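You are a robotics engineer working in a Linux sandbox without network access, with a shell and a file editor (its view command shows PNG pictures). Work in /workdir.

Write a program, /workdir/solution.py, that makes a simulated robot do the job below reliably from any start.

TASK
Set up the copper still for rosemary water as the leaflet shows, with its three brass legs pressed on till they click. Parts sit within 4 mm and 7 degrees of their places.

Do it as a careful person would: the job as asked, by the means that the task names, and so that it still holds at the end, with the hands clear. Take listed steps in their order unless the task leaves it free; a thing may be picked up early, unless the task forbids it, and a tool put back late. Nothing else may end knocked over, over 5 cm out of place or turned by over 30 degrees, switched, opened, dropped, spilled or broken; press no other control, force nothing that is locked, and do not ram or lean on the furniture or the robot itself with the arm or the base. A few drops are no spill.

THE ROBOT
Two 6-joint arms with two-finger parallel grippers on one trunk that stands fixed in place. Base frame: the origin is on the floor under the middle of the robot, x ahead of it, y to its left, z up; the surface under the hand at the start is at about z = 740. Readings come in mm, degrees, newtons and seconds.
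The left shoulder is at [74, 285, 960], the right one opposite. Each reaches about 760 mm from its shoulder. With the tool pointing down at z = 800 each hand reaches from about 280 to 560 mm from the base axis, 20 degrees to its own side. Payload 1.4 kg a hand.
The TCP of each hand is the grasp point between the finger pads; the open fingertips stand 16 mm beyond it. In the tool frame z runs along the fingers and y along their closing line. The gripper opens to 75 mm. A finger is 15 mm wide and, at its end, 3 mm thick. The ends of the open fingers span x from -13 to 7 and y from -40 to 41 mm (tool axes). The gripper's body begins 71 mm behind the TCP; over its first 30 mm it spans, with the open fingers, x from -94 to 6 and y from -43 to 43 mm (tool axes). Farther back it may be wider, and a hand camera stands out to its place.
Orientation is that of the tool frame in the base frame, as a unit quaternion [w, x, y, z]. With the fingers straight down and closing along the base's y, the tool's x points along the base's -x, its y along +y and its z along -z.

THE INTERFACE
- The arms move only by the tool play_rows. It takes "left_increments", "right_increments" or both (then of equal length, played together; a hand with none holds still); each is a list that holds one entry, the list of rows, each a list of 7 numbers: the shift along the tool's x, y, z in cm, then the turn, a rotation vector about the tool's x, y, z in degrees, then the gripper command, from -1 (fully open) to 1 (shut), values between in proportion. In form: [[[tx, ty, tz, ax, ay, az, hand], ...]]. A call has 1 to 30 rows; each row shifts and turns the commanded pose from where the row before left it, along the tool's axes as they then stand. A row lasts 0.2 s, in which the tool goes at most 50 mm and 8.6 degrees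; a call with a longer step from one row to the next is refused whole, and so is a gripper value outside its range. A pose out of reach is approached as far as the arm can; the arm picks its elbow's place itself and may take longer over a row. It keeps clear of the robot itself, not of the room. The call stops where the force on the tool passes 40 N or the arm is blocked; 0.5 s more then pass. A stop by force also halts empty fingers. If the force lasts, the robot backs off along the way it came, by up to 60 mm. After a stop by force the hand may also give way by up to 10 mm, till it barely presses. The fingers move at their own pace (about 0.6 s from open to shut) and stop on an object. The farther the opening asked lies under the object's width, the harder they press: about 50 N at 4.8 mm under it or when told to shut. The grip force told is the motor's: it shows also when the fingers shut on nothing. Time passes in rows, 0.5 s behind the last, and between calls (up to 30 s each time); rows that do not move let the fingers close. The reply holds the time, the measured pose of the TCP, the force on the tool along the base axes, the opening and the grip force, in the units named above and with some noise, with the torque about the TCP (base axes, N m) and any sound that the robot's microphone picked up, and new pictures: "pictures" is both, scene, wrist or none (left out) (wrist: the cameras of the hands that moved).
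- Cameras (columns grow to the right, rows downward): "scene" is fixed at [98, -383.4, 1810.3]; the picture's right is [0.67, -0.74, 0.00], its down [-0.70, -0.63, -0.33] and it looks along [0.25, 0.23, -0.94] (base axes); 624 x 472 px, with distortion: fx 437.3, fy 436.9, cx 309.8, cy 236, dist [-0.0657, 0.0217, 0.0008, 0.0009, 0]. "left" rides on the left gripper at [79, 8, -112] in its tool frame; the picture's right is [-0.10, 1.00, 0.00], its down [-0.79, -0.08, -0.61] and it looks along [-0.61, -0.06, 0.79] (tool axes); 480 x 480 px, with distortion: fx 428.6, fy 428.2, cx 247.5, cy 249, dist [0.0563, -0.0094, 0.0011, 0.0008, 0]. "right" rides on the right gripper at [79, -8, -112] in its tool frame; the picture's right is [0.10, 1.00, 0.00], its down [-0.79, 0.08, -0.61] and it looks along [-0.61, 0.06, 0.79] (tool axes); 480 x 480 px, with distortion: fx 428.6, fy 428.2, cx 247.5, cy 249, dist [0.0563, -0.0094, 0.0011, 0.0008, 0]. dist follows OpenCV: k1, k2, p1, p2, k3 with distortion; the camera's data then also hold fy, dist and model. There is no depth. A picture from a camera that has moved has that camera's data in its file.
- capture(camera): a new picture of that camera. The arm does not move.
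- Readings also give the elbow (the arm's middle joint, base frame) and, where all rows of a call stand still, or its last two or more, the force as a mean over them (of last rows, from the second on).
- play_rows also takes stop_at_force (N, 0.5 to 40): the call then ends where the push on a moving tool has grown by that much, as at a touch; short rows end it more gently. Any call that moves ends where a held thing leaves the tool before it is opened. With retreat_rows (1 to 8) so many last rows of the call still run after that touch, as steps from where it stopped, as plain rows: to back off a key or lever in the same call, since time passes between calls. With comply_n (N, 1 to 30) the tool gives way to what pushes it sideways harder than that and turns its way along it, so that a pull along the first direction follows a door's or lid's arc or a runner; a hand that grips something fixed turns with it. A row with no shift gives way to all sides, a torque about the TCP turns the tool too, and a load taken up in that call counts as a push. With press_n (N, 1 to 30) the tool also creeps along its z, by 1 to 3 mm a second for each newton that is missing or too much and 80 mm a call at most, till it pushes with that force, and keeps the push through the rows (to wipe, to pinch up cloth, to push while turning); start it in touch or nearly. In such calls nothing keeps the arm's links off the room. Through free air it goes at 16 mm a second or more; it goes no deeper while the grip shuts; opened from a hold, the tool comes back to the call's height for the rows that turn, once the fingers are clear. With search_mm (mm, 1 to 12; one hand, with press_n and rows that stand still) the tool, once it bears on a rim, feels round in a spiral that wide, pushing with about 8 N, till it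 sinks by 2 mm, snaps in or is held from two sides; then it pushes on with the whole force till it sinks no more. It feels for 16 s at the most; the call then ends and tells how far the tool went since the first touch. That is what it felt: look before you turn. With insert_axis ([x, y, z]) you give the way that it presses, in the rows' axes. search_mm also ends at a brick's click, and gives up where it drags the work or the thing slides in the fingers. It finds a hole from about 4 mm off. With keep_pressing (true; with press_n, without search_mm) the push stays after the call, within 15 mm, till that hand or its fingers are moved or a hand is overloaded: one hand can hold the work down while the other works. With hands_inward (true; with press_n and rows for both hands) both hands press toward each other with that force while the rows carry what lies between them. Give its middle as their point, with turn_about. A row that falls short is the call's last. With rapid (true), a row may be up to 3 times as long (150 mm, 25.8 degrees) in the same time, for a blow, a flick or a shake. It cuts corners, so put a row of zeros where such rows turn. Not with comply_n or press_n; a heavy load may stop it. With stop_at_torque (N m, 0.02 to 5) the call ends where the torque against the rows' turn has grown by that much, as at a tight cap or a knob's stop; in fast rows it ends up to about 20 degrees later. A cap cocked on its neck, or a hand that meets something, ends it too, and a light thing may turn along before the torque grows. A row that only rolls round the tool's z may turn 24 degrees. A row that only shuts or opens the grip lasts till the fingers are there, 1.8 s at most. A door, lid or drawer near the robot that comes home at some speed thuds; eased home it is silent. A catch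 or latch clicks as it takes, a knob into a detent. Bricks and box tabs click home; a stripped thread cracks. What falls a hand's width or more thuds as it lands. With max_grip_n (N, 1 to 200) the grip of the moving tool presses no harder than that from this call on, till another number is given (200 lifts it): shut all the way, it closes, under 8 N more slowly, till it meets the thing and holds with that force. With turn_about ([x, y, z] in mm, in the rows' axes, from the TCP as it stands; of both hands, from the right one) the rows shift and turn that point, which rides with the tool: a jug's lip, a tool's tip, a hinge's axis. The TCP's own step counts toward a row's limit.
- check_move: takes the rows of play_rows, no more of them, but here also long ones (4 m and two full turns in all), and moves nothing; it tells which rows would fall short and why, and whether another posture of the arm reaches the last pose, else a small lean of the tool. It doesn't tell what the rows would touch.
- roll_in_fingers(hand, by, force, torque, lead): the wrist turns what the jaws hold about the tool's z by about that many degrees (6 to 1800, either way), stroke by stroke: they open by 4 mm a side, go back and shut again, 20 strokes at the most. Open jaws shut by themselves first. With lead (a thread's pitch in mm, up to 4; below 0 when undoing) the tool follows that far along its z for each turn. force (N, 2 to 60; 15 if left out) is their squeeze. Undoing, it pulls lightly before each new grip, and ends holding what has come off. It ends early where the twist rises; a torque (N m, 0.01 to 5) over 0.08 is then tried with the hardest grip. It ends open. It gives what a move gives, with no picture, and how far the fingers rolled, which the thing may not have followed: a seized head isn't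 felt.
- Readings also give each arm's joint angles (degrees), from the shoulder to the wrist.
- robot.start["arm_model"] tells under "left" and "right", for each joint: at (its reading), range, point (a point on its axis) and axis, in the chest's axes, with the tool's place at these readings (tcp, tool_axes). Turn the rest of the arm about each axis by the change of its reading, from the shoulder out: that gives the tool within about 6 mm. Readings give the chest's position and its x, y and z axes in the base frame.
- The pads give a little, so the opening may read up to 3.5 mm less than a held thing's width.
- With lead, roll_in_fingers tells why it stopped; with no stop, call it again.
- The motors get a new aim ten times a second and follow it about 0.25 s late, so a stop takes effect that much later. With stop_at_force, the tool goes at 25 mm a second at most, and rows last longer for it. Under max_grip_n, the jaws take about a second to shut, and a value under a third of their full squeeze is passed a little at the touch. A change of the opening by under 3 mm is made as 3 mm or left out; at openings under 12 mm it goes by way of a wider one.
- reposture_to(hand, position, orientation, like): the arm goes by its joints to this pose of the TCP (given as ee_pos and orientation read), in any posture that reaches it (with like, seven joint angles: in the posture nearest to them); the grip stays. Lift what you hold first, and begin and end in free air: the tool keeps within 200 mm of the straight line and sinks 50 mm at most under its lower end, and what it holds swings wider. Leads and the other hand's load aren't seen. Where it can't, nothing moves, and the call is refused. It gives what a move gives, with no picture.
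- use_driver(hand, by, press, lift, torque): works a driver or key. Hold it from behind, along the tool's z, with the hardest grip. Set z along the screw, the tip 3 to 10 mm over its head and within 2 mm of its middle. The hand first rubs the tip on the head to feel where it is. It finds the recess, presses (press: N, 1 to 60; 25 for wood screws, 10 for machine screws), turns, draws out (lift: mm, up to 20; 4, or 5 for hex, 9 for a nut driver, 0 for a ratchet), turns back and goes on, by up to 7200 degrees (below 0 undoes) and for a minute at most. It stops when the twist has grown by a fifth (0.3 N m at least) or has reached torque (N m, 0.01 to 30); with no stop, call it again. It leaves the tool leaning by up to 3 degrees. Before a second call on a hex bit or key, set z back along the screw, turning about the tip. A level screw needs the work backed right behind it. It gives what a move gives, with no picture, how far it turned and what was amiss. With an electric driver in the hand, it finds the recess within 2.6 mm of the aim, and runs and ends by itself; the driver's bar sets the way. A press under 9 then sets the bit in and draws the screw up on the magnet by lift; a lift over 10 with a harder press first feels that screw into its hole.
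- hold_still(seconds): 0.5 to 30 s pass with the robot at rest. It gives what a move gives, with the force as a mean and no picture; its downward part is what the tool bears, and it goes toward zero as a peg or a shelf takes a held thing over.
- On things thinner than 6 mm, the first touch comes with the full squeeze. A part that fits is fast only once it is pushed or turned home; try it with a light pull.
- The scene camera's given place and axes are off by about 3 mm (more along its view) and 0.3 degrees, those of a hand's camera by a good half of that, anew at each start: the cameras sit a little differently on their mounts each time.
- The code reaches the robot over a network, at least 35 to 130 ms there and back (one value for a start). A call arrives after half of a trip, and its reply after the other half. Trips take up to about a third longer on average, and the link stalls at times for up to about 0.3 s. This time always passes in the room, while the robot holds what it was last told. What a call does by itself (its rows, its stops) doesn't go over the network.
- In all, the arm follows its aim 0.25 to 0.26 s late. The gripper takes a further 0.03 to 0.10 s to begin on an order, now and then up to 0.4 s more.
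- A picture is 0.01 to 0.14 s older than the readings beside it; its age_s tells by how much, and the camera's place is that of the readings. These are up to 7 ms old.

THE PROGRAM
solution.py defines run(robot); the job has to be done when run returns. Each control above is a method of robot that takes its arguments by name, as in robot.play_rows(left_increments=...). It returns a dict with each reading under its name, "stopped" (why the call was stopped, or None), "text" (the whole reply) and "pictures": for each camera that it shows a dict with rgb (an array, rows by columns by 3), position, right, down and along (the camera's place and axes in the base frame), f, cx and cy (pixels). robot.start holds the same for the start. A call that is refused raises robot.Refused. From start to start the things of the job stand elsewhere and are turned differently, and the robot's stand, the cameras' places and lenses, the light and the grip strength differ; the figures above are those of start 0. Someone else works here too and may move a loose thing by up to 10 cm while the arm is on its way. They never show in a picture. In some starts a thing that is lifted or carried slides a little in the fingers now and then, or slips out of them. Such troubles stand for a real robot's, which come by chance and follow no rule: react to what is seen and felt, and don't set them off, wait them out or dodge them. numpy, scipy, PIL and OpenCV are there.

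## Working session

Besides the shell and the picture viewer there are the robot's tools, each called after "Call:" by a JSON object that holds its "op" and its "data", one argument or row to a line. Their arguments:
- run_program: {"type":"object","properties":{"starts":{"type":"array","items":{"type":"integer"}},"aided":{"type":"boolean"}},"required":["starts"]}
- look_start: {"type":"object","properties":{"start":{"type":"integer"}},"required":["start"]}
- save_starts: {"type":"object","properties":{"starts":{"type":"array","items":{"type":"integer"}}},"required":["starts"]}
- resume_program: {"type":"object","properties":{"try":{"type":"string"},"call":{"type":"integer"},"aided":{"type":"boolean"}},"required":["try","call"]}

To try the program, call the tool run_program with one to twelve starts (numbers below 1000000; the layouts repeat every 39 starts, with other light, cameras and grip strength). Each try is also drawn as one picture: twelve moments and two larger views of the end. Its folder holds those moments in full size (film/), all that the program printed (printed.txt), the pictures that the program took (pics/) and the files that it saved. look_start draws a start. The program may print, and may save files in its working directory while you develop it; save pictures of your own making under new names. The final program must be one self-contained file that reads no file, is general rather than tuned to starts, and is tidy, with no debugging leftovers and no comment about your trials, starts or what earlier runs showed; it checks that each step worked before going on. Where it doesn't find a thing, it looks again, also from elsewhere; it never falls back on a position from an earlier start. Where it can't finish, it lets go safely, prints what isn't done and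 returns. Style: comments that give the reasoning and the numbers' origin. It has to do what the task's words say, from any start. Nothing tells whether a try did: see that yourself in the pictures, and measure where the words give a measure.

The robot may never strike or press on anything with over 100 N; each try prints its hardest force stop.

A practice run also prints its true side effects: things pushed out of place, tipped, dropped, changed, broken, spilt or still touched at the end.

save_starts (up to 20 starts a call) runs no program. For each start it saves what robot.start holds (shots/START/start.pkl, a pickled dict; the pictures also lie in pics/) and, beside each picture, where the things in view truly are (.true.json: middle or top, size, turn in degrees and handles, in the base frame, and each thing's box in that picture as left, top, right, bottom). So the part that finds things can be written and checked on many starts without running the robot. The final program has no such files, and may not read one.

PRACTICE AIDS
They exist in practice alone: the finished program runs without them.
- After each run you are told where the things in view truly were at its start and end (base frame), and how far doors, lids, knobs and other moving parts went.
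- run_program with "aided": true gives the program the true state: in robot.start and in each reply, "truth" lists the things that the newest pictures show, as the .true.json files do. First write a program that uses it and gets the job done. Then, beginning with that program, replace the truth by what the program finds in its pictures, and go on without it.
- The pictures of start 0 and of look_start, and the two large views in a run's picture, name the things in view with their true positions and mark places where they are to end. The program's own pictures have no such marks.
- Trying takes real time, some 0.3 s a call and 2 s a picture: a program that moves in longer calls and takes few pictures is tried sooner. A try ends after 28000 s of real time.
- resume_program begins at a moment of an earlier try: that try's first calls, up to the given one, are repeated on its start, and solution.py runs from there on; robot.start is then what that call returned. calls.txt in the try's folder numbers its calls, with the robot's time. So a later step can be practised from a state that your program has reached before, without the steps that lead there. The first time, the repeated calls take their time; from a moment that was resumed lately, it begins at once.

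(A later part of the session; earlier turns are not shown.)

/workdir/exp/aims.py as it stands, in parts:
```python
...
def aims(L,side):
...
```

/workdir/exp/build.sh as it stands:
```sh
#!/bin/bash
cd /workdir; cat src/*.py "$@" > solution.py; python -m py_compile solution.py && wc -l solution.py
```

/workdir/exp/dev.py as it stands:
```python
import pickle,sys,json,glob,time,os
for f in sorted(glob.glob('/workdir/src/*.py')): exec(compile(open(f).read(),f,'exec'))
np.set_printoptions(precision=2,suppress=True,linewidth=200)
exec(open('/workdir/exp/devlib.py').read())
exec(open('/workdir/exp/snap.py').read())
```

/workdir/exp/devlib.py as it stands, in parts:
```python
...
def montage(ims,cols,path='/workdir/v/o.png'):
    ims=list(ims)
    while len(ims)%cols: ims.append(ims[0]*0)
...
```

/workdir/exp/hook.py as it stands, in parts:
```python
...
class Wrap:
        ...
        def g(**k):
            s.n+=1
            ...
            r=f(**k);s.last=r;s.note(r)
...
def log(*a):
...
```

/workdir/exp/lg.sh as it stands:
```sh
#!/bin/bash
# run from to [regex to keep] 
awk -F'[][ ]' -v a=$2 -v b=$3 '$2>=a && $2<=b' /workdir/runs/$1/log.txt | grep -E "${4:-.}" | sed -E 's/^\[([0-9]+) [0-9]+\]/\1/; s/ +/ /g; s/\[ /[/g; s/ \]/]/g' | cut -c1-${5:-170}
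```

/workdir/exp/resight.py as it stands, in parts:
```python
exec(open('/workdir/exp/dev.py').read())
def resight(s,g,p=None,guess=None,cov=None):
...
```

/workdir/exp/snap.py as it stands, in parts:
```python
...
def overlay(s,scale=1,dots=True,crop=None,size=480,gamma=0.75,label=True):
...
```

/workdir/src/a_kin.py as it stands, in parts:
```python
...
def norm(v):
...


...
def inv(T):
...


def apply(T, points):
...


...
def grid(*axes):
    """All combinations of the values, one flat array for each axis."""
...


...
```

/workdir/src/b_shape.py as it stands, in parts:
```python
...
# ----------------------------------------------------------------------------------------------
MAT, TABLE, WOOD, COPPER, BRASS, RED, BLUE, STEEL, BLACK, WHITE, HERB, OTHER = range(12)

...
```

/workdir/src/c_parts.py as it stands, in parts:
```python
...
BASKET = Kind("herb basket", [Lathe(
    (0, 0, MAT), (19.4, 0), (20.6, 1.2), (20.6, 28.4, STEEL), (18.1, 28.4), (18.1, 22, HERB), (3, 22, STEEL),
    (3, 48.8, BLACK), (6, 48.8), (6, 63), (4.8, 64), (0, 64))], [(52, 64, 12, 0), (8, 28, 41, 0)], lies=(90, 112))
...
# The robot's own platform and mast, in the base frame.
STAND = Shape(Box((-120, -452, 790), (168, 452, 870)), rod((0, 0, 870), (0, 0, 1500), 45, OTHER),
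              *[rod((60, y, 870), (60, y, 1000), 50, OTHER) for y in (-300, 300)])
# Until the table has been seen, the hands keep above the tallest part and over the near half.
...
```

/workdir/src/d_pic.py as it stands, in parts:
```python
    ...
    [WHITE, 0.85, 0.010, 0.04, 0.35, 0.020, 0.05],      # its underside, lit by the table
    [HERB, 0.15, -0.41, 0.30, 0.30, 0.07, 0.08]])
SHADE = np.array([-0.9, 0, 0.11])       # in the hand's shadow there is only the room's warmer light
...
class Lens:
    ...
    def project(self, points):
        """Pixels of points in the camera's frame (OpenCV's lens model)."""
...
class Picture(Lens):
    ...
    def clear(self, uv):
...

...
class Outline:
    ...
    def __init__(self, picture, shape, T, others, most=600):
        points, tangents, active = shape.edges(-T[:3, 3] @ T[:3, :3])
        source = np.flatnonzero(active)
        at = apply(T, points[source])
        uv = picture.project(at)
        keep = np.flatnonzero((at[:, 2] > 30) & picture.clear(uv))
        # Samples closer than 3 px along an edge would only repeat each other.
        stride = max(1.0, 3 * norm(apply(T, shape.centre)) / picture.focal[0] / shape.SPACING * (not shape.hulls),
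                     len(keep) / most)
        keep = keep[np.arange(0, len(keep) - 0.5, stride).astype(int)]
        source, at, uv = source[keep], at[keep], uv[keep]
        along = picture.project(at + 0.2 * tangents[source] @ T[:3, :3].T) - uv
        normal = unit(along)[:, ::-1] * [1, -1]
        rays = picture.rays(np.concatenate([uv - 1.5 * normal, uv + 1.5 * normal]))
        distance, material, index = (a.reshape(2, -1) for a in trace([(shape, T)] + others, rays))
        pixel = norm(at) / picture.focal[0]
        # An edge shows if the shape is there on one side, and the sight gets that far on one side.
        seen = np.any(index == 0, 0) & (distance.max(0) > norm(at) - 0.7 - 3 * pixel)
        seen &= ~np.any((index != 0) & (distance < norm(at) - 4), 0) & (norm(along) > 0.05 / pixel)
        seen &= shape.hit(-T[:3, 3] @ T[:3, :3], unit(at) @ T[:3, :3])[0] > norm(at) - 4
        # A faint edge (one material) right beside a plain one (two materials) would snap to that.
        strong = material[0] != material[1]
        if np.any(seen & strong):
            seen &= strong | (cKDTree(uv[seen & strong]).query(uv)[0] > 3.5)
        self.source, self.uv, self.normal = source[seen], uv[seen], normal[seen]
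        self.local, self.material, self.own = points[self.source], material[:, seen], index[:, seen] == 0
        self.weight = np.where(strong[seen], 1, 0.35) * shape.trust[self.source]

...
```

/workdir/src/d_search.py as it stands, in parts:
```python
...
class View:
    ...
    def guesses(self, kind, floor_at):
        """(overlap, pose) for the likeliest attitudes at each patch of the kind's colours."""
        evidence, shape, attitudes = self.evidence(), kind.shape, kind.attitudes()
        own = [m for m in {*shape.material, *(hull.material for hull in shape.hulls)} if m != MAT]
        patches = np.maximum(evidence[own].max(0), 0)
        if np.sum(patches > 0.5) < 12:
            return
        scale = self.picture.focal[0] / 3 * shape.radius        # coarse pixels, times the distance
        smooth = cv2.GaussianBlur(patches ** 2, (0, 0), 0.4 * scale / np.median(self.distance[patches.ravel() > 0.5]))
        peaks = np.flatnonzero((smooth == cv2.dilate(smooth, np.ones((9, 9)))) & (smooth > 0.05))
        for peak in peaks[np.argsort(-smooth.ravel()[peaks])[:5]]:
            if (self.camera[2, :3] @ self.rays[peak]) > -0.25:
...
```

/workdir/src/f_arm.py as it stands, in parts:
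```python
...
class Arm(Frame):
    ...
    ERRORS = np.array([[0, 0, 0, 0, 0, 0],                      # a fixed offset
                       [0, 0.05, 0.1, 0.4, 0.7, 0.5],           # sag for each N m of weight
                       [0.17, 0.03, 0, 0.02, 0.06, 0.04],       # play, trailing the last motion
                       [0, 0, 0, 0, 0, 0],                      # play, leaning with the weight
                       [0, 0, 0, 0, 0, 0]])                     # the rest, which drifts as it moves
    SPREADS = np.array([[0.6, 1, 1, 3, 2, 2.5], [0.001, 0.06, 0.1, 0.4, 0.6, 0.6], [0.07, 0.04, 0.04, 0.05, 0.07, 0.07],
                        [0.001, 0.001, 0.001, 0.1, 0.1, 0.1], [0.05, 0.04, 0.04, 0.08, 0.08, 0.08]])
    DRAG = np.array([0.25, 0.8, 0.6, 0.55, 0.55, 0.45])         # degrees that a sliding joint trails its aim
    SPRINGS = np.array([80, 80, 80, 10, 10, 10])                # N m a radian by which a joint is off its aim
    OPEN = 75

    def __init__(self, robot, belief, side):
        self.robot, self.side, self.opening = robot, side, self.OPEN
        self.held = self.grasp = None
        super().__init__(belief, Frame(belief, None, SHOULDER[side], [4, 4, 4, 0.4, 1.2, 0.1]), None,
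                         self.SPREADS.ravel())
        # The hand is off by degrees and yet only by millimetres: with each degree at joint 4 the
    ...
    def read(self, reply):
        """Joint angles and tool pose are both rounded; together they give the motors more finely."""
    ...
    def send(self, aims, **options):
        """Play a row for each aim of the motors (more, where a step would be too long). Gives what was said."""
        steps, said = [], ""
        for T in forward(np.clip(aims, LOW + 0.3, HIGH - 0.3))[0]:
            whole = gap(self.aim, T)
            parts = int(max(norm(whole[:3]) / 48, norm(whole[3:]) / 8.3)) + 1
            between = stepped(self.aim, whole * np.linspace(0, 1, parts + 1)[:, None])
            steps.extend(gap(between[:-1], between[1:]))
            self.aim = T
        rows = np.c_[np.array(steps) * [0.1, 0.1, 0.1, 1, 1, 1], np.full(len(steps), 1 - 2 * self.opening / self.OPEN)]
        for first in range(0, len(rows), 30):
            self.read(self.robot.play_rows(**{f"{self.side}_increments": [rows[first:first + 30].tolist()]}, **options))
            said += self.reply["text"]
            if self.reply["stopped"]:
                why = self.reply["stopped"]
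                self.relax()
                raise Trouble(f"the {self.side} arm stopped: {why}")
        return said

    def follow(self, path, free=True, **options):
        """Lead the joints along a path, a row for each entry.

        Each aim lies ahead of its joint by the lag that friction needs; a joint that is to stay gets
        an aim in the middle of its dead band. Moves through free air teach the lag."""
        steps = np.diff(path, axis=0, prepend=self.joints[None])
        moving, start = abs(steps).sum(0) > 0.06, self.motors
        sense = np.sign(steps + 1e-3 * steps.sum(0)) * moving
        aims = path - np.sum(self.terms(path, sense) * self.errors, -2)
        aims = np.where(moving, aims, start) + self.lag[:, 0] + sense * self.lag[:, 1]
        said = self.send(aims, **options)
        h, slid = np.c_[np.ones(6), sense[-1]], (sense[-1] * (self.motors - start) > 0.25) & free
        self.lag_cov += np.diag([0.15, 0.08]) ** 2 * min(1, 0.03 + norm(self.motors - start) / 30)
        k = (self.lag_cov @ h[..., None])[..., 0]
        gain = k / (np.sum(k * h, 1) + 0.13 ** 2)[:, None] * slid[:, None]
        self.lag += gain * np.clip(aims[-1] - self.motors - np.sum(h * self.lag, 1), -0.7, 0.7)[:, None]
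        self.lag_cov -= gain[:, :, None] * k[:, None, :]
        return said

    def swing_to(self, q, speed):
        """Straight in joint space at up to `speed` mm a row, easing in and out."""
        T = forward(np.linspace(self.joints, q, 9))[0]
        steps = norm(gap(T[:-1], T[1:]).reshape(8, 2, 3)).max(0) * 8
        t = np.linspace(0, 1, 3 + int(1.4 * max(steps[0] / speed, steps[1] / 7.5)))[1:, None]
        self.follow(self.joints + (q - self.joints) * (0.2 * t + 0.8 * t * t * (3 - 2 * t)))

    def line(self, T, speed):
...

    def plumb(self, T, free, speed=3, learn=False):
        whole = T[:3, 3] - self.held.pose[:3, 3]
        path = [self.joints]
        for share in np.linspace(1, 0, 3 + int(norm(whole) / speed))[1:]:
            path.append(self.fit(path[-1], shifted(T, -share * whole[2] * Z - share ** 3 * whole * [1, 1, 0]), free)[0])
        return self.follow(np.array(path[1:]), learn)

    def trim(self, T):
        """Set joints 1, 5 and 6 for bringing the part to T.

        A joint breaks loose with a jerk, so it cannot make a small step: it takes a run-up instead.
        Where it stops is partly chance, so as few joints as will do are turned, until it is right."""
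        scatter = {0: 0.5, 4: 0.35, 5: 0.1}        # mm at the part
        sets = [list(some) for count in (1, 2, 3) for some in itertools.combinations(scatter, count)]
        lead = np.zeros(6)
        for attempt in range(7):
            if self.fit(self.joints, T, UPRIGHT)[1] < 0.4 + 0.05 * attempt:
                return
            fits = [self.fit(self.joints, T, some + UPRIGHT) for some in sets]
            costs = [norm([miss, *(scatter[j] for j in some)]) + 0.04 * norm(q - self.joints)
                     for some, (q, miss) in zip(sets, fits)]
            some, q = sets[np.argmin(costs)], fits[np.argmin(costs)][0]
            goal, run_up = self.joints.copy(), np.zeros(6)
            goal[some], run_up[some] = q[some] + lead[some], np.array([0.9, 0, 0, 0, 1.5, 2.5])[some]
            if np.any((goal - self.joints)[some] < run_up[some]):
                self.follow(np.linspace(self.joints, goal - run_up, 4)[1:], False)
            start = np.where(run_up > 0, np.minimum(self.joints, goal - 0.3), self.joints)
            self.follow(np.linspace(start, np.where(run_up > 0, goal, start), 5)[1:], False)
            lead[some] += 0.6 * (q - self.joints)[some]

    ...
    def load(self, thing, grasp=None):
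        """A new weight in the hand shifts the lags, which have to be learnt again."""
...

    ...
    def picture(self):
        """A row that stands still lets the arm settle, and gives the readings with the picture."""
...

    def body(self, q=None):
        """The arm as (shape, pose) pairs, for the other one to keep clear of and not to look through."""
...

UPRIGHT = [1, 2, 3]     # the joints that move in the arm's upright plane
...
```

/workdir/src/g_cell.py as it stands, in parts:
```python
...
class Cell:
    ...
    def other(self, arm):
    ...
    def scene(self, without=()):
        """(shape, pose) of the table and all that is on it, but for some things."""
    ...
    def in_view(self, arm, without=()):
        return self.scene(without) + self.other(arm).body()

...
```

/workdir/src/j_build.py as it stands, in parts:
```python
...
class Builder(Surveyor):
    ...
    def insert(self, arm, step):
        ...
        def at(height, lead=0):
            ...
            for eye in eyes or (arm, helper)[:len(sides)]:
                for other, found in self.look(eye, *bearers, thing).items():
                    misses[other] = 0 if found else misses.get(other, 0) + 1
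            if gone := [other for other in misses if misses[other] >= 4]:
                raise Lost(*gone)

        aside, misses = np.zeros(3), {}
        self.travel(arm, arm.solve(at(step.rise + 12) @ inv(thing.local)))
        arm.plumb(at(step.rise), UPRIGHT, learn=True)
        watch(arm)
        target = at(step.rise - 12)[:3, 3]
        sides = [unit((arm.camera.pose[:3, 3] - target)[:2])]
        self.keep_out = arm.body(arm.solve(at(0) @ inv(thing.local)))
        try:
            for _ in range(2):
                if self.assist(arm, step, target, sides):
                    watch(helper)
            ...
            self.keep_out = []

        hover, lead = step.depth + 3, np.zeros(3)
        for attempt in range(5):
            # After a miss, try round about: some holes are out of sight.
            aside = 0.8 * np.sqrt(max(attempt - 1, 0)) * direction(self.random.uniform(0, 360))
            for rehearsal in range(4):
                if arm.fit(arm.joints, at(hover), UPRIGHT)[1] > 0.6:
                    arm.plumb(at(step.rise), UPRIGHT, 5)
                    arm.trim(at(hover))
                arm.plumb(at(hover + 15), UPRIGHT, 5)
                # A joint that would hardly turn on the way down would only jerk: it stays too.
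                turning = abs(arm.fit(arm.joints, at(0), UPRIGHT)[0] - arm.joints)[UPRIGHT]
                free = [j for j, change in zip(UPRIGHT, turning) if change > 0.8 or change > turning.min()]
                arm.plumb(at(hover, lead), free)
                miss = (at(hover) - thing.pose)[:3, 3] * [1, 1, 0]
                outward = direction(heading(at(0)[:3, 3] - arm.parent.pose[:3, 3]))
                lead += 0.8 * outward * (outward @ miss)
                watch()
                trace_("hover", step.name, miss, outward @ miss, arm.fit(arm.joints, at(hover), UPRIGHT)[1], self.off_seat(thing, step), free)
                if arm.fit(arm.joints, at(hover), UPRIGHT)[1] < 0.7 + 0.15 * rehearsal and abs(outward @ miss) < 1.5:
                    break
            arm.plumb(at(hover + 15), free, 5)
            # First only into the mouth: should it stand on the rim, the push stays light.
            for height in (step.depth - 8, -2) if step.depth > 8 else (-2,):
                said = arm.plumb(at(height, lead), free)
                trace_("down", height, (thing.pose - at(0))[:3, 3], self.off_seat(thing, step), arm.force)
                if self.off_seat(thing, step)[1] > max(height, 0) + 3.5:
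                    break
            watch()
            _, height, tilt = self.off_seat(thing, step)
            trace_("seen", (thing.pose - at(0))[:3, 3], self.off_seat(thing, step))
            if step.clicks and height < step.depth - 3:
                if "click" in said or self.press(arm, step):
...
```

View /workdir/v/o.png

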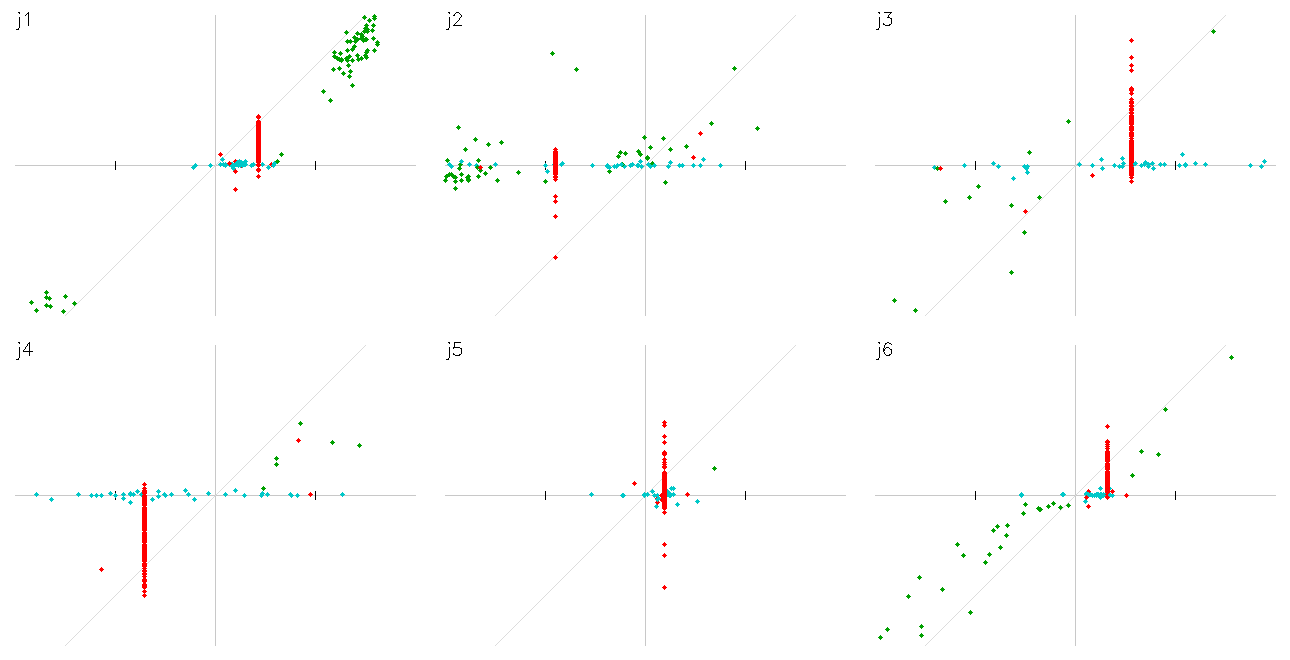

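```bash
cd /workdir && cat > exp/sub.py <<'E'
def sub(f,a,b):
    f='/workdir/'+f;s=open(f).read();assert s.count(a)==1,(f,a,s.count(a));open(f,'w').write(s.replace(a,b))
def between(f,a,b,new):
    f='/workdir/'+f;s=open(f).read();assert s.count(a)==1,(f,a,s.count(a));i=s.index(a);j=s.index(b,i) if b else len(s);open(f,'w').write(s[:i]+new+s[j:])
E
python - <<'E'
exec(open('/workdir/exp/sub.py').read())
sub('src/b_shape.py','WHITE, HERB, OTHER = range(12)','WHITE, HERB, MIRROR, OTHER = range(13)')
sub('src/c_parts.py','(0, 0, MAT), (19.4, 0)','(0, 0, MIRROR), (19.4, 0)')
sub('src/d_pic.py','''0.30, 0.07, 0.08]])''','''0.30, 0.07, 0.08],
    [MIRROR, 0.78, -0.09, 0.01, 0.25, 0.025, 0.04],     # bright steel over the mat
    [MIRROR, 0.80, 0.00, 0.06, 0.30, 0.035, 0.05]])     # and elsewhere''')
sub('src/d_pic.py','''        strong = material[0] != material[1]
''','''        strong = (material[0] != material[1]) & ~((material.max(0) == MIRROR) & (material.min(0) <= TABLE))
''')
sub('src/d_search.py','if m != MAT]','if m != MIRROR]')
sub('src/g_cell.py','return self.scene(without) + self.other(arm).body()','return self.scene(without) + [(STAND, np.eye(4))] + self.other(arm).body()')
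between('src/f_arm.py','        h, slid = np.c_','        return said\n\n    def swing_to','''        # A joint that slid, whether meant to or not, is now at that side of its dead band; but after
        # a brisk last step it may have overshot.
        moved = self.motors - start
        sense = np.where(moving, sense[-1], np.sign(moved))
        h, slid = np.c_[np.ones(6), sense], (sense * moved > np.where(moving, 0.25, 0.12)) & free
        self.lag_cov += self.LAG_DRIFT[:, None] ** 2 * np.eye(2) * min(1, 0.05 + norm(moved) / 30)
        k = (self.lag_cov @ h[..., None])[..., 0]
        gain = k / (np.sum(k * h, 1) + 0.15 ** 2 + (0.25 * steps[-1]) ** 2)[:, None] * slid[:, None]
        self.lag += gain * np.clip(aims[-1] - self.motors - np.sum(h * self.lag, 1), -0.7, 0.7)[:, None]
        self.lag[:, 1] = np.clip(self.lag[:, 1], 0.5 * self.DRAG, 2 * self.DRAG)
        self.lag_cov -= gain[:, :, None] * k[:, None, :]
''')
sub('src/f_arm.py','''    SPRINGS =''','''    # How much the middle and the width of each dead band change from one posture to another.
    LAG_DRIFT = np.array([[0.03, 0.15, 0.15, 0.15, 0.07, 0.04], [0.03, 0.08, 0.08, 0.06, 0.04, 0.03]]).T
    SPRINGS =''')
sub('src/f_arm.py','''        t = np.linspace(0, 1, 3 + int(1.4 * max(steps[0] / speed, steps[1] / 7.5)))[1:, None]
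        self.follow(self.joints + (q - self.joints) * (0.2 * t + 0.8 * t * t * (3 - 2 * t)))
''','''        rows = max(1.5 * steps[0] / speed, steps[1] / 5, min(abs(q - self.joints).max() / 2, 24))
        t = np.linspace(0, 1, 5 + int(rows))[1:, None]
        self.follow(self.joints + (q - self.joints) * (0.1 * t + 0.9 * t * t * (3 - 2 * t)))
''')
sub('src/f_arm.py','goal - run_up, 4)[1:], False)','goal - run_up, 4)[1:])')
sub('src/f_arm.py','goal, start), 5)[1:], False)','goal, start), 5)[1:])')
sub('src/f_arm.py','def plumb(self, T, free, speed=3, learn=False):','def plumb(self, T, free, speed=3, learn=True):')
sub('src/j_build.py','UPRIGHT, learn=True)','UPRIGHT)')
sub('src/j_build.py','arm.plumb(at(hover, lead), free)','arm.plumb(at(hover, lead), free, learn=rehearsal + attempt == 0)')
sub('src/j_build.py','said = arm.plumb(at(height, lead), free)','said = arm.plumb(at(height, lead), free, learn=False)')
sub('src/j_build.py','''abs(outward @ miss) < 1.5:
                    break
''','''abs(outward @ miss) < 1.5:
                    break
            else:
                continue
''')
sub('src/j_build.py','''                lead += 0.8 * outward * (outward @ miss)
''','''                lead += (0.8 if rehearsal + attempt else 0.4) * outward * (outward @ miss)
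''')
sub('src/j_build.py','''                return
            arm.plumb(at(step.rise), UPRIGHT, 5)
''','''                return
            arm.plumb(at(step.rise), UPRIGHT, 5, False)
''')
E
cat > exp/t1.py <<'E'
exec(open('/workdir/exp/resight.py').read().split("if __name__")[0])
ims=[]
L=load('015_start22')
for s in L['snaps']:
    if s['n'] in (204,208,212):
        im=overlay(s,label=False)[::-1,::-1].copy();p=picture(s)
        for z in (790,870):
            for u in p.project(apply(inv(s['cam']),np.c_[np.full(200,168),np.linspace(-300,100,200),np.full(200,z)])): cv2.circle(im,tuple(int(x) for x in u),1,(0,255,255) if z==870 else (255,255,0))
        ims.append(cv2.resize(im[::-1,::-1],(400,400)))
montage(ims,3)
L=load('015_start15')
for s in L['snaps']:
    if s['n'] in (352,364,367,371,374,377,386):
        S=resight(s,[g for g in s['sights'] if g['name']=='herb basket'][0]);print(s['n'],'%.2f %.2f %.2f'%(S.quality,S.edge,S.fill),S.step.round(1))
E
OMP_NUM_THREADS=1 python exp/t1.py
```

```text
352 0.46 0.58 0.80 [ 0.6 -0.6 -0.9 -0.1  0.   0. ]
364 0.52 0.63 0.83 [ 0.5 -0.2  0.2 -0.1 -0.1  0. ]
367 0.53 0.64 0.83 [ 0.3 -0.1 -0.1  0.1 -0.3  0. ]
371 0.49 0.64 0.76 [-0.1 -0.  -0.   0.   0.1 -0. ]
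374 0.56 0.68 0.83 [-0.7 -2.1 -0.2 -2.6  0.9  0. ]
377 0.59 0.71 0.83 [-0.1  0.2  0.6 -0.7  1.1  0. ]
386 0.61 0.75 0.81 [ 0.3  0.9  0.  -1.3  0.6  0. ]
```

View /workdir/v/o.png

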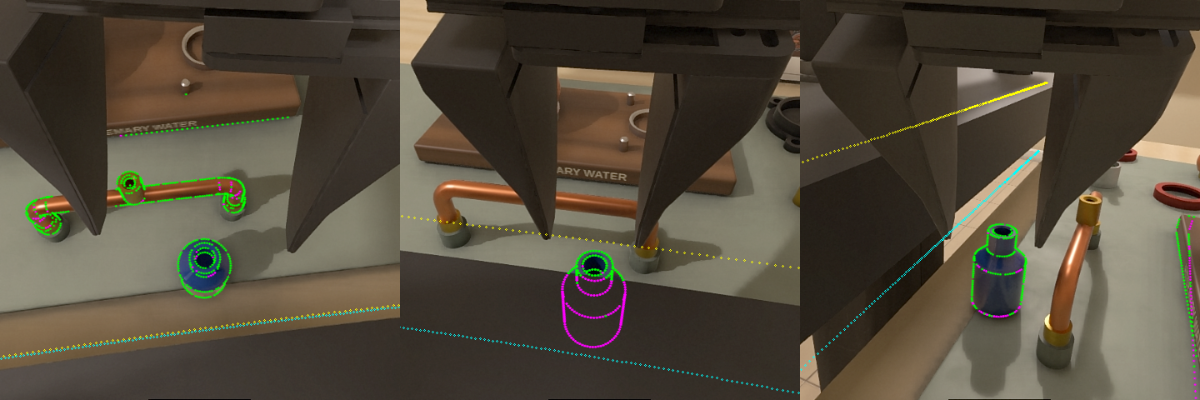

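```bash
cd /workdir && cat > exp/t1.py <<'E'
exec(open('/workdir/exp/dev.py').read())
xs,zs=np.arange(110,190,1.),np.arange(740,890,1.);out=[]
for run in('015_start22','013_start14','013_start36','013_start27','013_start1','013_start3'):
    L=load(run);tot=np.zeros((len(xs),len(zs)));cnt=tot.copy();n=0
    for s in L['snaps']:
        if s['n']<25 or s['n']>330: continue
        p=picture(s);g=np.log(p.rgb.mean(-1)+4);mag=np.hypot(cv2.Sobel(g,cv2.CV_32F,1,0),cv2.Sobel(g,cv2.CV_32F,0,1))
        P=np.stack(grid(xs,np.arange(-400,401,20),zs),1);at=apply(inv(s['cam']),P);uv=p.project(at);ok=p.clear(uv)&(at[:,2]>40)&(norm(at)<400)&(norm(at[:,:2])<at[:,2])
        if ok.sum()<1000: continue
        u,v=np.where(ok[:,None],uv+.5,0).astype(int).T
        tot+=(np.minimum(mag[v,u],1.0)*ok).reshape(len(xs),-1,len(zs)).sum(1);cnt+=ok.reshape(len(xs),-1,len(zs)).sum(1);n+=1
    A=tot/(cnt+5);i=np.unravel_index(A.argmax(),A.shape);print(run,n,xs[i[0]],zs[i[1]],A.max().round(2))
    im=cv2.applyColorMap(cv2.resize((255*A/A.max()).astype(np.uint8).T[::-1],None,fx=2.5,fy=2.5),cv2.COLORMAP_VIRIDIS)
    for x in(120,140,160,180): cv2.putText(im,str(x),(int((x-110)*2.5)-10,370),0,0.33,(255,255,255))
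    for z in range(760,890,20): cv2.putText(im,str(z),(0,int((889-z)*2.5)+3),0,0.33,(255,255,255))
    out.append(im)
montage(out,6)
E
OMP_NUM_THREADS=1 python exp/t1.py
```

```text
015_start22 37 163.0 859.0 0.65
013_start14 3 165.0 809.0 0.71
013_start36 6 165.0 806.0 0.74
013_start27 3 163.0 798.0 0.71
013_start1 3 165.0 807.0 0.78
013_start3 7 163.0 857.0 0.64
```

View /workdir/v/o.png

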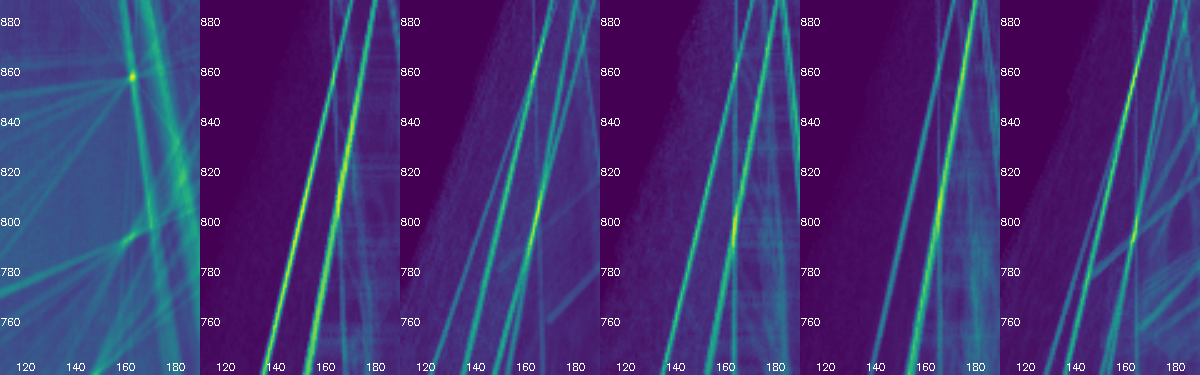

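```bash
cd /workdir && sed -i 's/Box((-120, -452, 790), (168, 452, 870)), rod((0, 0, 870)/Box((-120, -452, 793), (166, 452, 861)), rod((0, 0, 860)/; s/rod((60, y, 870)/rod((60, y, 860)/' src/c_parts.py && exp/build.sh exp/hook.py
```

```text
2139 solution.py
```

Call:
{"op": "run_program", "data": {
  "starts": [15,22,12],
  "aided": true
}}

```text
start 15: the program ran to its end; ended at 4616 s after 1600 calls; force stops 0; side effects: none; picture: runs/016_start15/film.png
truly, at the start (base frame, mm): still plinth middle [493.0, -40.0, 764.0], turned -90.0 degrees; copper boiler middle [553.0, 182.0, 783.0], turned -90.0 degrees; red seal middle [438.0, 185.0, 753.0], turned -90.0 degrees; copper column middle [574.0, 353.0, 779.0], turned -179.0 degrees; herb basket middle [346.0, 192.0, 780.0], turned -90.0 degrees; red seal middle [393.0, 290.0, 753.0], turned 164.0 degrees; copper dome middle [490.0, 315.0, 779.0], turned 164.0 degrees; blue bottle middle [323.0, -221.0, 775.0], turned -180.0 degrees; drip cone middle [334.0, -468.0, 756.0], turned -66.0 degrees; cooler cradle middle [589.0, -277.0, 756.0], turned -92.0 degrees; copper cooler middle [616.0, -426.0, 778.0], turned 158.0 degrees; copper coil middle [541.0, -470.0, 787.0], turned 176.0 degrees; arched pipe middle [353.0, -40.0, 785.0], turned -90.0 degrees; dial thermometer middle [484.0, -403.0, 763.0], turned 156.0 degrees; brass leg middle [433.0, -230.0, 798.0], turned -90.0 degrees; brass leg middle [433.0, -276.0, 798.0], turned -90.0 degrees
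truly, at the end (base frame, mm): still plinth middle [458.0, -87.0, 764.0], turned -94.0 degrees; copper boiler middle [462.0, -20.0, 803.0], turned -112.0 degrees; red seal middle [461.0, -21.0, 835.0], turned -107.0 degrees; copper column middle [461.0, -21.0, 860.0], turned 144.0 degrees; herb basket middle [463.0, -22.0, 876.0], turned -110.0 degrees; red seal middle [380.0, 249.0, 753.0], turned 160.0 degrees; copper dome middle [479.0, 267.0, 779.0], turned 160.0 degrees; blue bottle middle [453.0, -153.0, 795.0], turned -179.0 degrees; drip cone middle [452.0, -153.0, 827.0], turned -7.0 degrees; cooler cradle middle [537.0, -330.0, 756.0], turned -96.0 degrees; copper cooler middle [555.0, -481.0, 778.0], turned 154.0 degrees; copper coil middle [512.0, -661.0, 761.0], turned 103.0 degrees; arched pipe middle [318.0, -78.0, 785.0], turned -94.0 degrees; dial thermometer middle [391.0, -421.0, 763.0], turned 149.0 degrees; brass leg middle [385.0, -273.0, 798.0], turned -94.0 degrees; brass leg middle [382.0, -319.0, 798.0], turned -94.0 degrees
[425] herb basket the herb basket is not where it was
[853] herb basket the herb basket was missing
[1063] herb basket the herb basket was missing
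[1268] herb basket the herb basket was missing
[1437] herb basket the right arm stopped: stopped in row 3 (right hand): the arm was blocked (forearm on something outside); the commanded pose is now the measured one
FAILED herb basket RuntimeError('dev cap')

start 22: the program ran to its end; ended at 1942 s after 1092 calls; force stops 0; side effects: st basket is still touched; picture: runs/016_start22/film.png
truly, at the start (base frame, mm): still plinth middle [393.0, -90.0, 764.0], turned -90.0 degrees; copper boiler middle [453.0, 132.0, 783.0], turned -90.0 degrees; red seal middle [338.0, 135.0, 753.0], turned -90.0 degrees; copper column middle [490.0, 300.0, 779.0], turned 156.0 degrees; herb basket middle [246.0, 142.0, 780.0], turned -90.0 degrees; red seal middle [256.0, 282.0, 753.0], turned -99.0 degrees; copper dome middle [389.0, 238.0, 779.0], turned -152.0 degrees; blue bottle middle [207.0, -129.0, 775.0], turned 116.0 degrees; drip cone middle [304.0, -444.0, 764.0], turned -131.0 degrees; cooler cradle middle [450.0, -322.0, 756.0], turned -90.0 degrees; copper cooler middle [481.0, -464.0, 778.0], turned 131.0 degrees; copper coil middle [223.0, -516.0, 787.0], turned -97.0 degrees; arched pipe middle [253.0, -90.0, 785.0], turned -90.0 degrees; dial thermometer middle [345.0, -523.0, 755.0], turned 81.0 degrees; brass leg middle [333.0, -280.0, 798.0], turned -90.0 degrees; brass leg middle [333.0, -326.0, 798.0], turned -90.0 degrees
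truly, at the end (base frame, mm): still plinth middle [393.0, -90.0, 764.0], turned -90.0 degrees; copper boiler middle [392.0, -21.0, 803.0], turned -113.0 degrees; red seal middle [392.0, -21.0, 835.0], turned -103.0 degrees; copper column middle [391.0, -21.0, 860.0], turned 110.0 degrees; herb basket middle [390.0, -19.0, 945.0], turned -84.0 degrees; red seal middle [256.0, 282.0, 753.0], turned -99.0 degrees; copper dome middle [389.0, 238.0, 779.0], turned -152.0 degrees; blue bottle middle [394.0, -156.0, 795.0], turned 142.0 degrees; drip cone middle [394.0, -156.0, 827.0], turned -75.0 degrees; cooler cradle middle [450.0, -322.0, 756.0], turned -90.0 degrees; copper cooler middle [481.0, -464.0, 778.0], turned 131.0 degrees; arched pipe middle [253.0, -90.0, 785.0], turned -90.0 degrees; brass leg middle [333.0, -280.0, 798.0], turned -90.0 degrees; brass leg middle [333.0, -326.0, 798.0], turned -90.0 degrees; brass leg middle [333.0, -372.0, 798.0], turned -90.0 degrees; still kit board middle [358.0, -90.0, 754.0], turned -90.0 degrees
[363] lower seal the lower seal does not go in
[628] herb basket the herb basket does not go in
[717] herb basket the herb basket does not go in
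[796] herb basket the herb basket does not go in
[879] herb basket the herb basket does not go in
[986] herb basket the herb basket does not go in
[1092] herb basket the herb basket does not go in
FAILED herb basket RuntimeError('dev cap')

start 12: the program ran to its end; ended at 1449 s after 633 calls; force stops 1, the hardest at 45 N; side effects: none; picture: runs/016_start12/film.png
truly, at the start (base frame, mm): still plinth middle [393.0, -90.0, 764.0], turned -90.0 degrees; copper boiler middle [453.0, 132.0, 783.0], turned -90.0 degrees; red seal middle [338.0, 135.0, 753.0], turned -90.0 degrees; copper column middle [472.0, 336.0, 771.0], turned -67.0 degrees; herb basket middle [246.0, 142.0, 780.0], turned -90.0 degrees; red seal middle [344.0, 265.0, 753.0], turned -58.0 degrees; copper dome middle [229.0, 333.0, 771.0], turned 126.0 degrees; blue bottle middle [203.0, -274.0, 775.0], turned 55.0 degrees; drip cone middle [248.0, -355.0, 767.0], turned -90.0 degrees; cooler cradle middle [473.0, -304.0, 756.0], turned 83.0 degrees; copper cooler middle [309.0, -524.0, 770.0], turned -140.0 degrees; copper coil middle [270.0, -422.0, 795.0], turned -178.0 degrees; arched pipe middle [253.0, -90.0, 785.0], turned -90.0 degrees; dial thermometer middle [206.0, -499.0, 755.0], turned -166.0 degrees; brass leg middle [333.0, -280.0, 798.0], turned -90.0 degrees; brass leg middle [333.0, -326.0, 798.0], turned -90.0 degrees
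truly, at the end (base frame, mm): still plinth middle [393.0, -90.0, 764.0], turned -90.0 degrees; copper boiler middle [393.0, -22.0, 803.0], turned -121.0 degrees; red seal middle [394.0, -22.0, 835.0], turned -100.0 degrees; copper column middle [472.0, 336.0, 771.0], turned -67.0 degrees; herb basket middle [246.0, 142.0, 780.0], turned -90.0 degrees; red seal middle [344.0, 265.0, 753.0], turned -58.0 degrees; copper dome middle [229.0, 333.0, 771.0], turned 126.0 degrees; blue bottle middle [393.0, -156.0, 795.0], turned 125.0 degrees; drip cone middle [248.0, -354.0, 767.0], turned -116.0 degrees; cooler cradle middle [473.0, -304.0, 756.0], turned 83.0 degrees; copper cooler middle [311.0, -528.0, 770.0], turned -144.0 degrees; copper coil middle [298.0, -466.0, 769.0], turned -125.0 degrees; arched pipe middle [253.0, -90.0, 785.0], turned -90.0 degrees; dial thermometer middle [206.0, -499.0, 755.0], turned -166.0 degrees; brass leg middle [333.0, -280.0, 798.0], turned -90.0 degrees; brass leg middle [333.0, -326.0, 798.0], turned -90.0 degrees
[276] bottle the bottle lies otherwise than it seemed
[430] lower seal the lower seal does not go in
[475] drip cone the fingers shut to 10 mm on the drip cone
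[477] drip cone the coil is not where it was
[580] drip cone the fingers shut to 0 mm on the drip cone
[605] drip cone the fingers shut to 0 mm on the drip cone
[633] drip cone the right arm stopped: stopped in row 22 (right hand): the force on the tool passed its limit at 45 N (the readings are from after the stop); the commanded pose is now the measured one
FAILED drip cone RuntimeError('dev cap')
```

```bash
cd /workdir; exp/lg.sh 016_start15 0 384 'plan|hover|down|seen|rele|TROU' 110; exp/lg.sh 016_start15 385 426 'plan|hover|down|seen|rele|TROU|see . herb' 110;  exp/lg.sh 016_start15 1420 1440 '.' 110
```

```text
120 plan boiler 4.11 left 20 50 0 False [552.25 186.67 781.77]
148 hover boiler [-0.55 0.29 -0.] -0.62 0.37 [1.11 10.94 0.5] [1, 2, 3]
150 down -2 [1.08 -0.96 0.16] [1.45 0.16 0.3] [1.6 -0.7 1.3]
152 seen [0.72 -0.79 0.29] [1.07 0.29 0.19]
155 released boiler [1.41 -0.29 0.32]
155 plan bottle 4.17 right 10 18 2 False [326.59 -219.21 774.4]
184 hover bottle [-0.85 -0.45 -0.] -0.96 0.49 [1.42 13.09 0.37] [1, 2, 3]
186 down -2 [-0.21 0.13 -0.26] [0.25 -0.26 0.3] [-0.6 0.2 3.5]
188 seen [-0.18 0.66 0.18] [0.69 0.18 0.58]
191 released bottle [0.7 0.38 0.32]
191 plan lower seal 4.53 left 20 8 23 False [437. 188.13 752.68]
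221 hover lower seal [1.06 -0.53 0.] 1.18 0.75 [1.05 11.22 0.73] [1, 2, 3]
228 hover lower seal [-0.07 0.31 -0.] -0.22 0.3 [0.42 13.01 0.53] [1, 2, 3]
230 down -2 [-0.02 -0.04 0.01] [0.04 0.01 0.5] [1.2 -0.9 2.6]
232 seen [-0.07 -0.42 0.07] [0.42 0.07 0.58]
235 released lower seal [0.33 -0. 0.06]
235 plan drip cone 4.14 right 10 32 22 False [339.58 -466.28 757.1]
268 hover drip cone [0.1 0.14 -0.] 0.15 0.53 [0.59 17.96 0.09] [2, 3]
270 down 3 [-0.43 -0.98 4.09] [1.07 4.09 0.02] [1.2 0.3 1.5]
271 down -2 [-0.98 -1.29 -0.12] [1.61 -0.12 0.08] [7.8 4.1 3.2]
273 seen [-0.86 -0.75 0.01] [1.14 0.01 0.24]
276 released drip cone [0.78 -0.34 0.16]
276 plan column 4.3 left 20 50 0 False [571.23 357.27 778.6]
312 hover column [1.6 -0.9 0.] 1.84 0.33 [1.88 12.35 0.45] [2, 3]
316 hover column [1.14 -0.17 0.] 1.06 0.59 [0.95 14.66 0.42] [2, 3]
318 down 4 [0.51 -1.42 10.19] [1.51 10.19 0.33] [4.9 -3.3 4.6]
320 seen [0.61 -1.16 10.53] [1.31 10.53 0.36]
330 hover column [-0.03 -0.15 -0.] 0.06 0.32 [0.23 16.29 0.7] [2, 3]
332 down 4 [0.42 -0.89 9.77] [0.98 9.77 0.74] [4.3 -2.3 -0.3]
334 seen [0.67 -0.69 9.87] [0.96 9.87 0.79]
354 hover column [-2.66 1.82 -0.] -3.22 0.36 [4.16 21.37 0.78] [2, 3]
358 hover column [1.74 -0.75 -0.] 1.88 0.34 [2.49 15.16 0.52] [2, 3]
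362 hover column [-1.12 1.1 -0.] -1.53 0.33 [1.97 18.95 0.4] [2, 3]
366 hover column [-0.42 0.61 -0.] -0.68 0.36 [1.4 18.76 0.37] [2, 3]
368 down 4 [-0.48 0.15 6.87] [1.06 6.87 0.49] [5.3 -2.3 1.2]
369 down -2 [-0.15 0.05 0.19] [0.86 0.19 0.43] [4.3 -2.8 2.6]
371 seen [0.16 0.24 -0.3] [0.51 -0.3 0.16]
374 released column [0.53 0.12 0.23]
374 plan herb basket 4.43 left 30 12 23 False [345. 194.16 779.02]
386 see l herb basket q 0.55 e 0.67 n 313 chi 0 [0.4 0.1 -0.5 0.1 -0.2 -0.]
390 see l herb basket q 0.50 e 0.66 n 312 chi 0 [-0.1 -0. 0. -0. 0.1 -0.1]
393 see r herb basket q 0.70 e 0.80 n 235 chi 3 [-0.7 -0.5 0.4 -1.2 0.3 0.]
396 see r herb basket q 0.61 e 0.74 n 239 chi 2 [0.4 1.9 0. 1.2 -0.2 0.]
402 see l herb basket q 0.44 e 0.62 n 311 chi 2 [0.2 -1. -0.2 0. -0.2 -0.1]
402 see l herb basket q 0.44 e 0.62 n 311 chi 0 [0.3 -1. -0.2 0.1 -0.2 -0.1]
403 see r herb basket q 0.64 e 0.78 n 242 chi 4 [-0.1 0. 0.1 -0.4 0.1 0.]
403 hover herb basket [-0.13 0.21 0.] -0.22 1.73 [1.75 50.47 1.16] [2, 3]
409 see l herb basket q 0.48 e 0.65 n 311 chi 0 [0.2 0.1 -0.1 0.4 -0.1 -0.1]
410 see r herb basket q 0.63 e 0.77 n 241 chi 5 [-0.1 0. 0.3 -0.4 0.1 0.]
410 hover herb basket [0.38 -0.73 0.] 0.7 0.28 [0.6 50.61 0.77] [2, 3]
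412 down 42 [-0.07 0.45 39.65] [0.45 39.65 0.79] [2.8 -1.7 2.2]
413 down -2 [2.11 -1.28 1.64] [2.47 1.64 0.57] [-1.3 0.8 2.7]
414 see l herb basket q 0.15 e 0.41 n 101 chi 6 [-2.4 0.7 -0.4 0.7 2.3 0.]
414 see l herb basket q 0.18 e 0.46 n 97 chi 1 [0.5 0.2 -2.4 1.7 3. 0.]
415 see r herb basket q 0.08 e 0.53 n 29 chi 0 [-0.6 0.1 -0.2 0.1 0.5 0.]
415 see r herb basket q 0.08 e 0.51 n 29 chi 0 [-2.3 -0.4 -0.2 -0.5 2.2 -0.]
415 seen [2.3 -1.6 2.22] [2.8 2.22 0.67]
418 see l herb basket q 0.19 e 0.46 n 146 chi 5 [-2.1 0.6 0.9 1.4 3.9 0.]
418 see l herb basket q 0.21 e 0.49 n 156 chi 1 [-1.6 0.5 3.1 0.3 0.3 0.]
421 see l herb basket q 0.20 e 0.43 n 163 chi 1 [0.6 -0.3 0.6 0.3 0.2 -0.]
421 see l herb basket q 0.18 e 0.39 n 151 chi 1 [-3.9 0.9 0.6 1.4 4.7 -0.]
423 see l herb basket q 0.23 e 0.44 n 160 chi 1 [-0.2 -1.1 0.7 0.4 0.7 -0.]
423 see l herb basket q 0.23 e 0.44 n 162 chi 0 [0.1 -1.4 0.3 0.5 0.8 -0.]
425 see l herb basket q 0.19 e 0.40 n 167 chi 1 [0.1 -0.8 0.6 0.3 0.6 -0.]
425 see l herb basket q 0.18 e 0.39 n 152 chi 1 [-3.7 1.9 1. 2.7 3.9 -0.]
425 TROUBLE the herb basket is not where it was
1437 TROUBLE the right arm stopped: stopped in row 3 (right hand): the arm was blocked (forearm on something o
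```

```bash
cd /workdir && exp/lg.sh 016_start22 270 630 'plan|hover|down|seen|rele|TROU' 110 | head -60
```

```text
286 hover lower seal [0.17 0.06 -0.] 0.08 1.26 [1.15 18.9 2.96] [1, 2, 3]
292 hover lower seal [-1.21 0.8 -0.] -1.42 0.03 [1.49 16.82 0.95] [1, 2, 3]
294 down -2 [1.16 -0.99 7.33] [1.53 7.33 0.79] [1.6 -2.2 3.6]
296 seen [0.87 -1.02 7.22] [1.34 7.22 0.71]
303 hover lower seal [-1.85 1.9 -0.] -2.65 0.3 [2.82 17.74 1.04] [1, 2, 3]
307 hover lower seal [2.19 -2.02 0.] 2.97 0.36 [3.18 10.97 0.8] [1, 2, 3]
311 hover lower seal [-0.63 0.74 -0.] -0.97 0.34 [1.16 15.52 1.11] [1, 2, 3]
313 down -2 [0.74 -0.26 6.39] [0.79 6.39 1.08] [-1.1 -0.6 1.9]
315 seen [0.7 -0.56 6.43] [0.89 6.43 0.99]
322 hover lower seal [0.15 -0.49 -0.] 0.45 0.45 [0.82 14.66 1.26] [1, 2, 3]
324 down -2 [1.34 -0.16 7.57] [2.15 7.57 1.43] [0.9 -0.4 2.9]
326 seen [1.46 0.15 7.81] [2.24 7.81 1.37]
338 hover lower seal [-1.35 0.73 -0.] -1.47 1.1 [2.97 19.75 1.14] [1, 2, 3]
345 hover lower seal [0.79 -0.56 -0.] 0.96 0.11 [0.59 17.69 0.72] [1, 2, 3]
347 down -2 [0.13 -0.26 7.57] [1.29 7.57 1.13] [0.1 0.1 2.4]
349 seen [0.14 -0.24 7.53] [1.29 7.53 0.96]
356 hover lower seal [-0.18 0.49 -0.] -0.47 0.25 [0.96 18.27 0.81] [1, 2, 3]
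358 down -2 [0.92 -1.15 6.61] [0.87 6.61 0.9] [0.4 -0.9 0.8]
360 seen [0.92 -1.24 6.62] [0.85 6.62 0.75]
363 TROUBLE the lower seal does not go in
382 hover lower seal [-2.06 2.04 -0.] -2.9 1.36 [3.68 23.3 2.99] [1, 2, 3]
388 hover lower seal [-0.45 0.04 -0.] -0.34 0.41 [0.54 14.48 0.9] [1, 2, 3]
390 down -2 [0.82 -0.09 4.03] [0.83 4.03 1.06] [-5.4 3.3 1.1]
392 seen [0.67 -0.33 4.31] [0.74 4.31 1.04]
399 hover lower seal [0.4 -0.76 -0.] 0.82 0.39 [0.79 13.15 0.76] [1, 2, 3]
401 down -2 [0.49 0.09 4.31] [0.5 4.31 0.92] [-0.8 -0.3 2.4]
403 seen [0.61 -0.32 4.22] [0.69 4.22 0.91]
413 hover lower seal [0.01 0.37 -0.] -0.25 0.18 [1.3 12.73 0.33] [1, 2, 3]
415 down -2 [-0.62 0.95 0.34] [0.68 0.34 0.38] [-0.1 -0.6 0.8]
417 seen [-0.53 0.69 0.43] [0.58 0.43 0.38]
420 released lower seal [0.24 0.2 0.34]
420 plan drip cone 4.17 right 10 32 22 False [302.6 -444. 765.48]
456 hover drip cone [0.19 0.29 -0.] 0.29 0.25 [0.48 15.53 0.78] [1, 2, 3]
458 down 3 [-0.43 0.8 2.] [0.9 2. 0.24] [0.7 0.2 1.]
459 down -2 [-0.42 0.93 -0.08] [1.02 -0.08 0.15] [-0.3 -0.8 5.2]
461 seen [-0.14 0.65 0.16] [0.66 0.16 0.31]
464 released drip cone [0.56 0.9 0.05]
464 plan column 4.14 left 20 50 0 False [487.53 300.31 778.47]
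503 hover column [0.71 -0.36 0.] 0.76 0.23 [0.69 15.29 0.55] [1, 2, 3]
505 down 4 [0.04 -0.05 3.4] [0.07 3.4 0.64] [0.5 -1.5 0.9]
506 down -2 [0.39 -0.04 0.38] [0.4 0.38 0.66] [-0.9 0.5 2.6]
508 seen [0.05 -0.17 0.14] [0.17 0.14 0.56]
511 released column [0.26 -0.17 0.35]
511 plan herb basket 4.19 left 20 12 21 False [244.2 141.2 778.96]
546 hover herb basket [-0.5 0.81 -0.] -0.93 0.76 [1.26 53.84 1.68] [2, 3]
555 hover herb basket [1.22 -1.42 -0.] 1.87 0.72 [1.9 54.56 0.86] [2, 3]
562 hover herb basket [-1.45 1.41 0.] -2.02 0.55 [1.93 52.53 0.25] [2, 3]
566 hover herb basket [0.71 -0.02 -0.] 0.52 0.43 [0.53 53.57 0.62] [2, 3]
568 down 42 [-0.41 0.19 40.69] [0.45 40.69 0.8] [2.5 -2.4 0.4]
569 down -2 [0.63 -0.08 2.72] [0.64 2.72 0.41] [1.9 -2. 4.6]
571 seen [0.3 -0.53 2.82] [0.6 2.82 0.41]
578 hover herb basket [0.57 -1.08 0.] 1.17 0.14 [0.91 52.73 0.4] [2, 3]
580 down 42 [0.83 0.48 40.88] [0.96 40.88 0.28] [0.2 -0.9 1.]
581 down -2 [1.36 0.55 3.02] [1.47 3.02 0.16] [1.2 -1.3 5.5]
583 seen [1.13 -0.09 3.13] [1.14 3.13 0.19]
590 hover herb basket [-1.25 0.41 -0.] -1.17 0.33 [0.85 53.69 0.58] [2, 3]
592 down 42 [-0.03 1.09 40.13] [1.88 40.13 1.1] [-3.1 1.3 -1.2]
593 down -2 [0.96 1.02 2.85] [1.99 2.85 0.76] [2.3 -3.8 5.8]
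595 seen [1.02 0.57 3.02] [1.61 3.02 0.72]
605 hover herb basket [0.22 -0.11 -0.] 0.24 0.51 [1.06 52.72 1.19] [2, 3]
```

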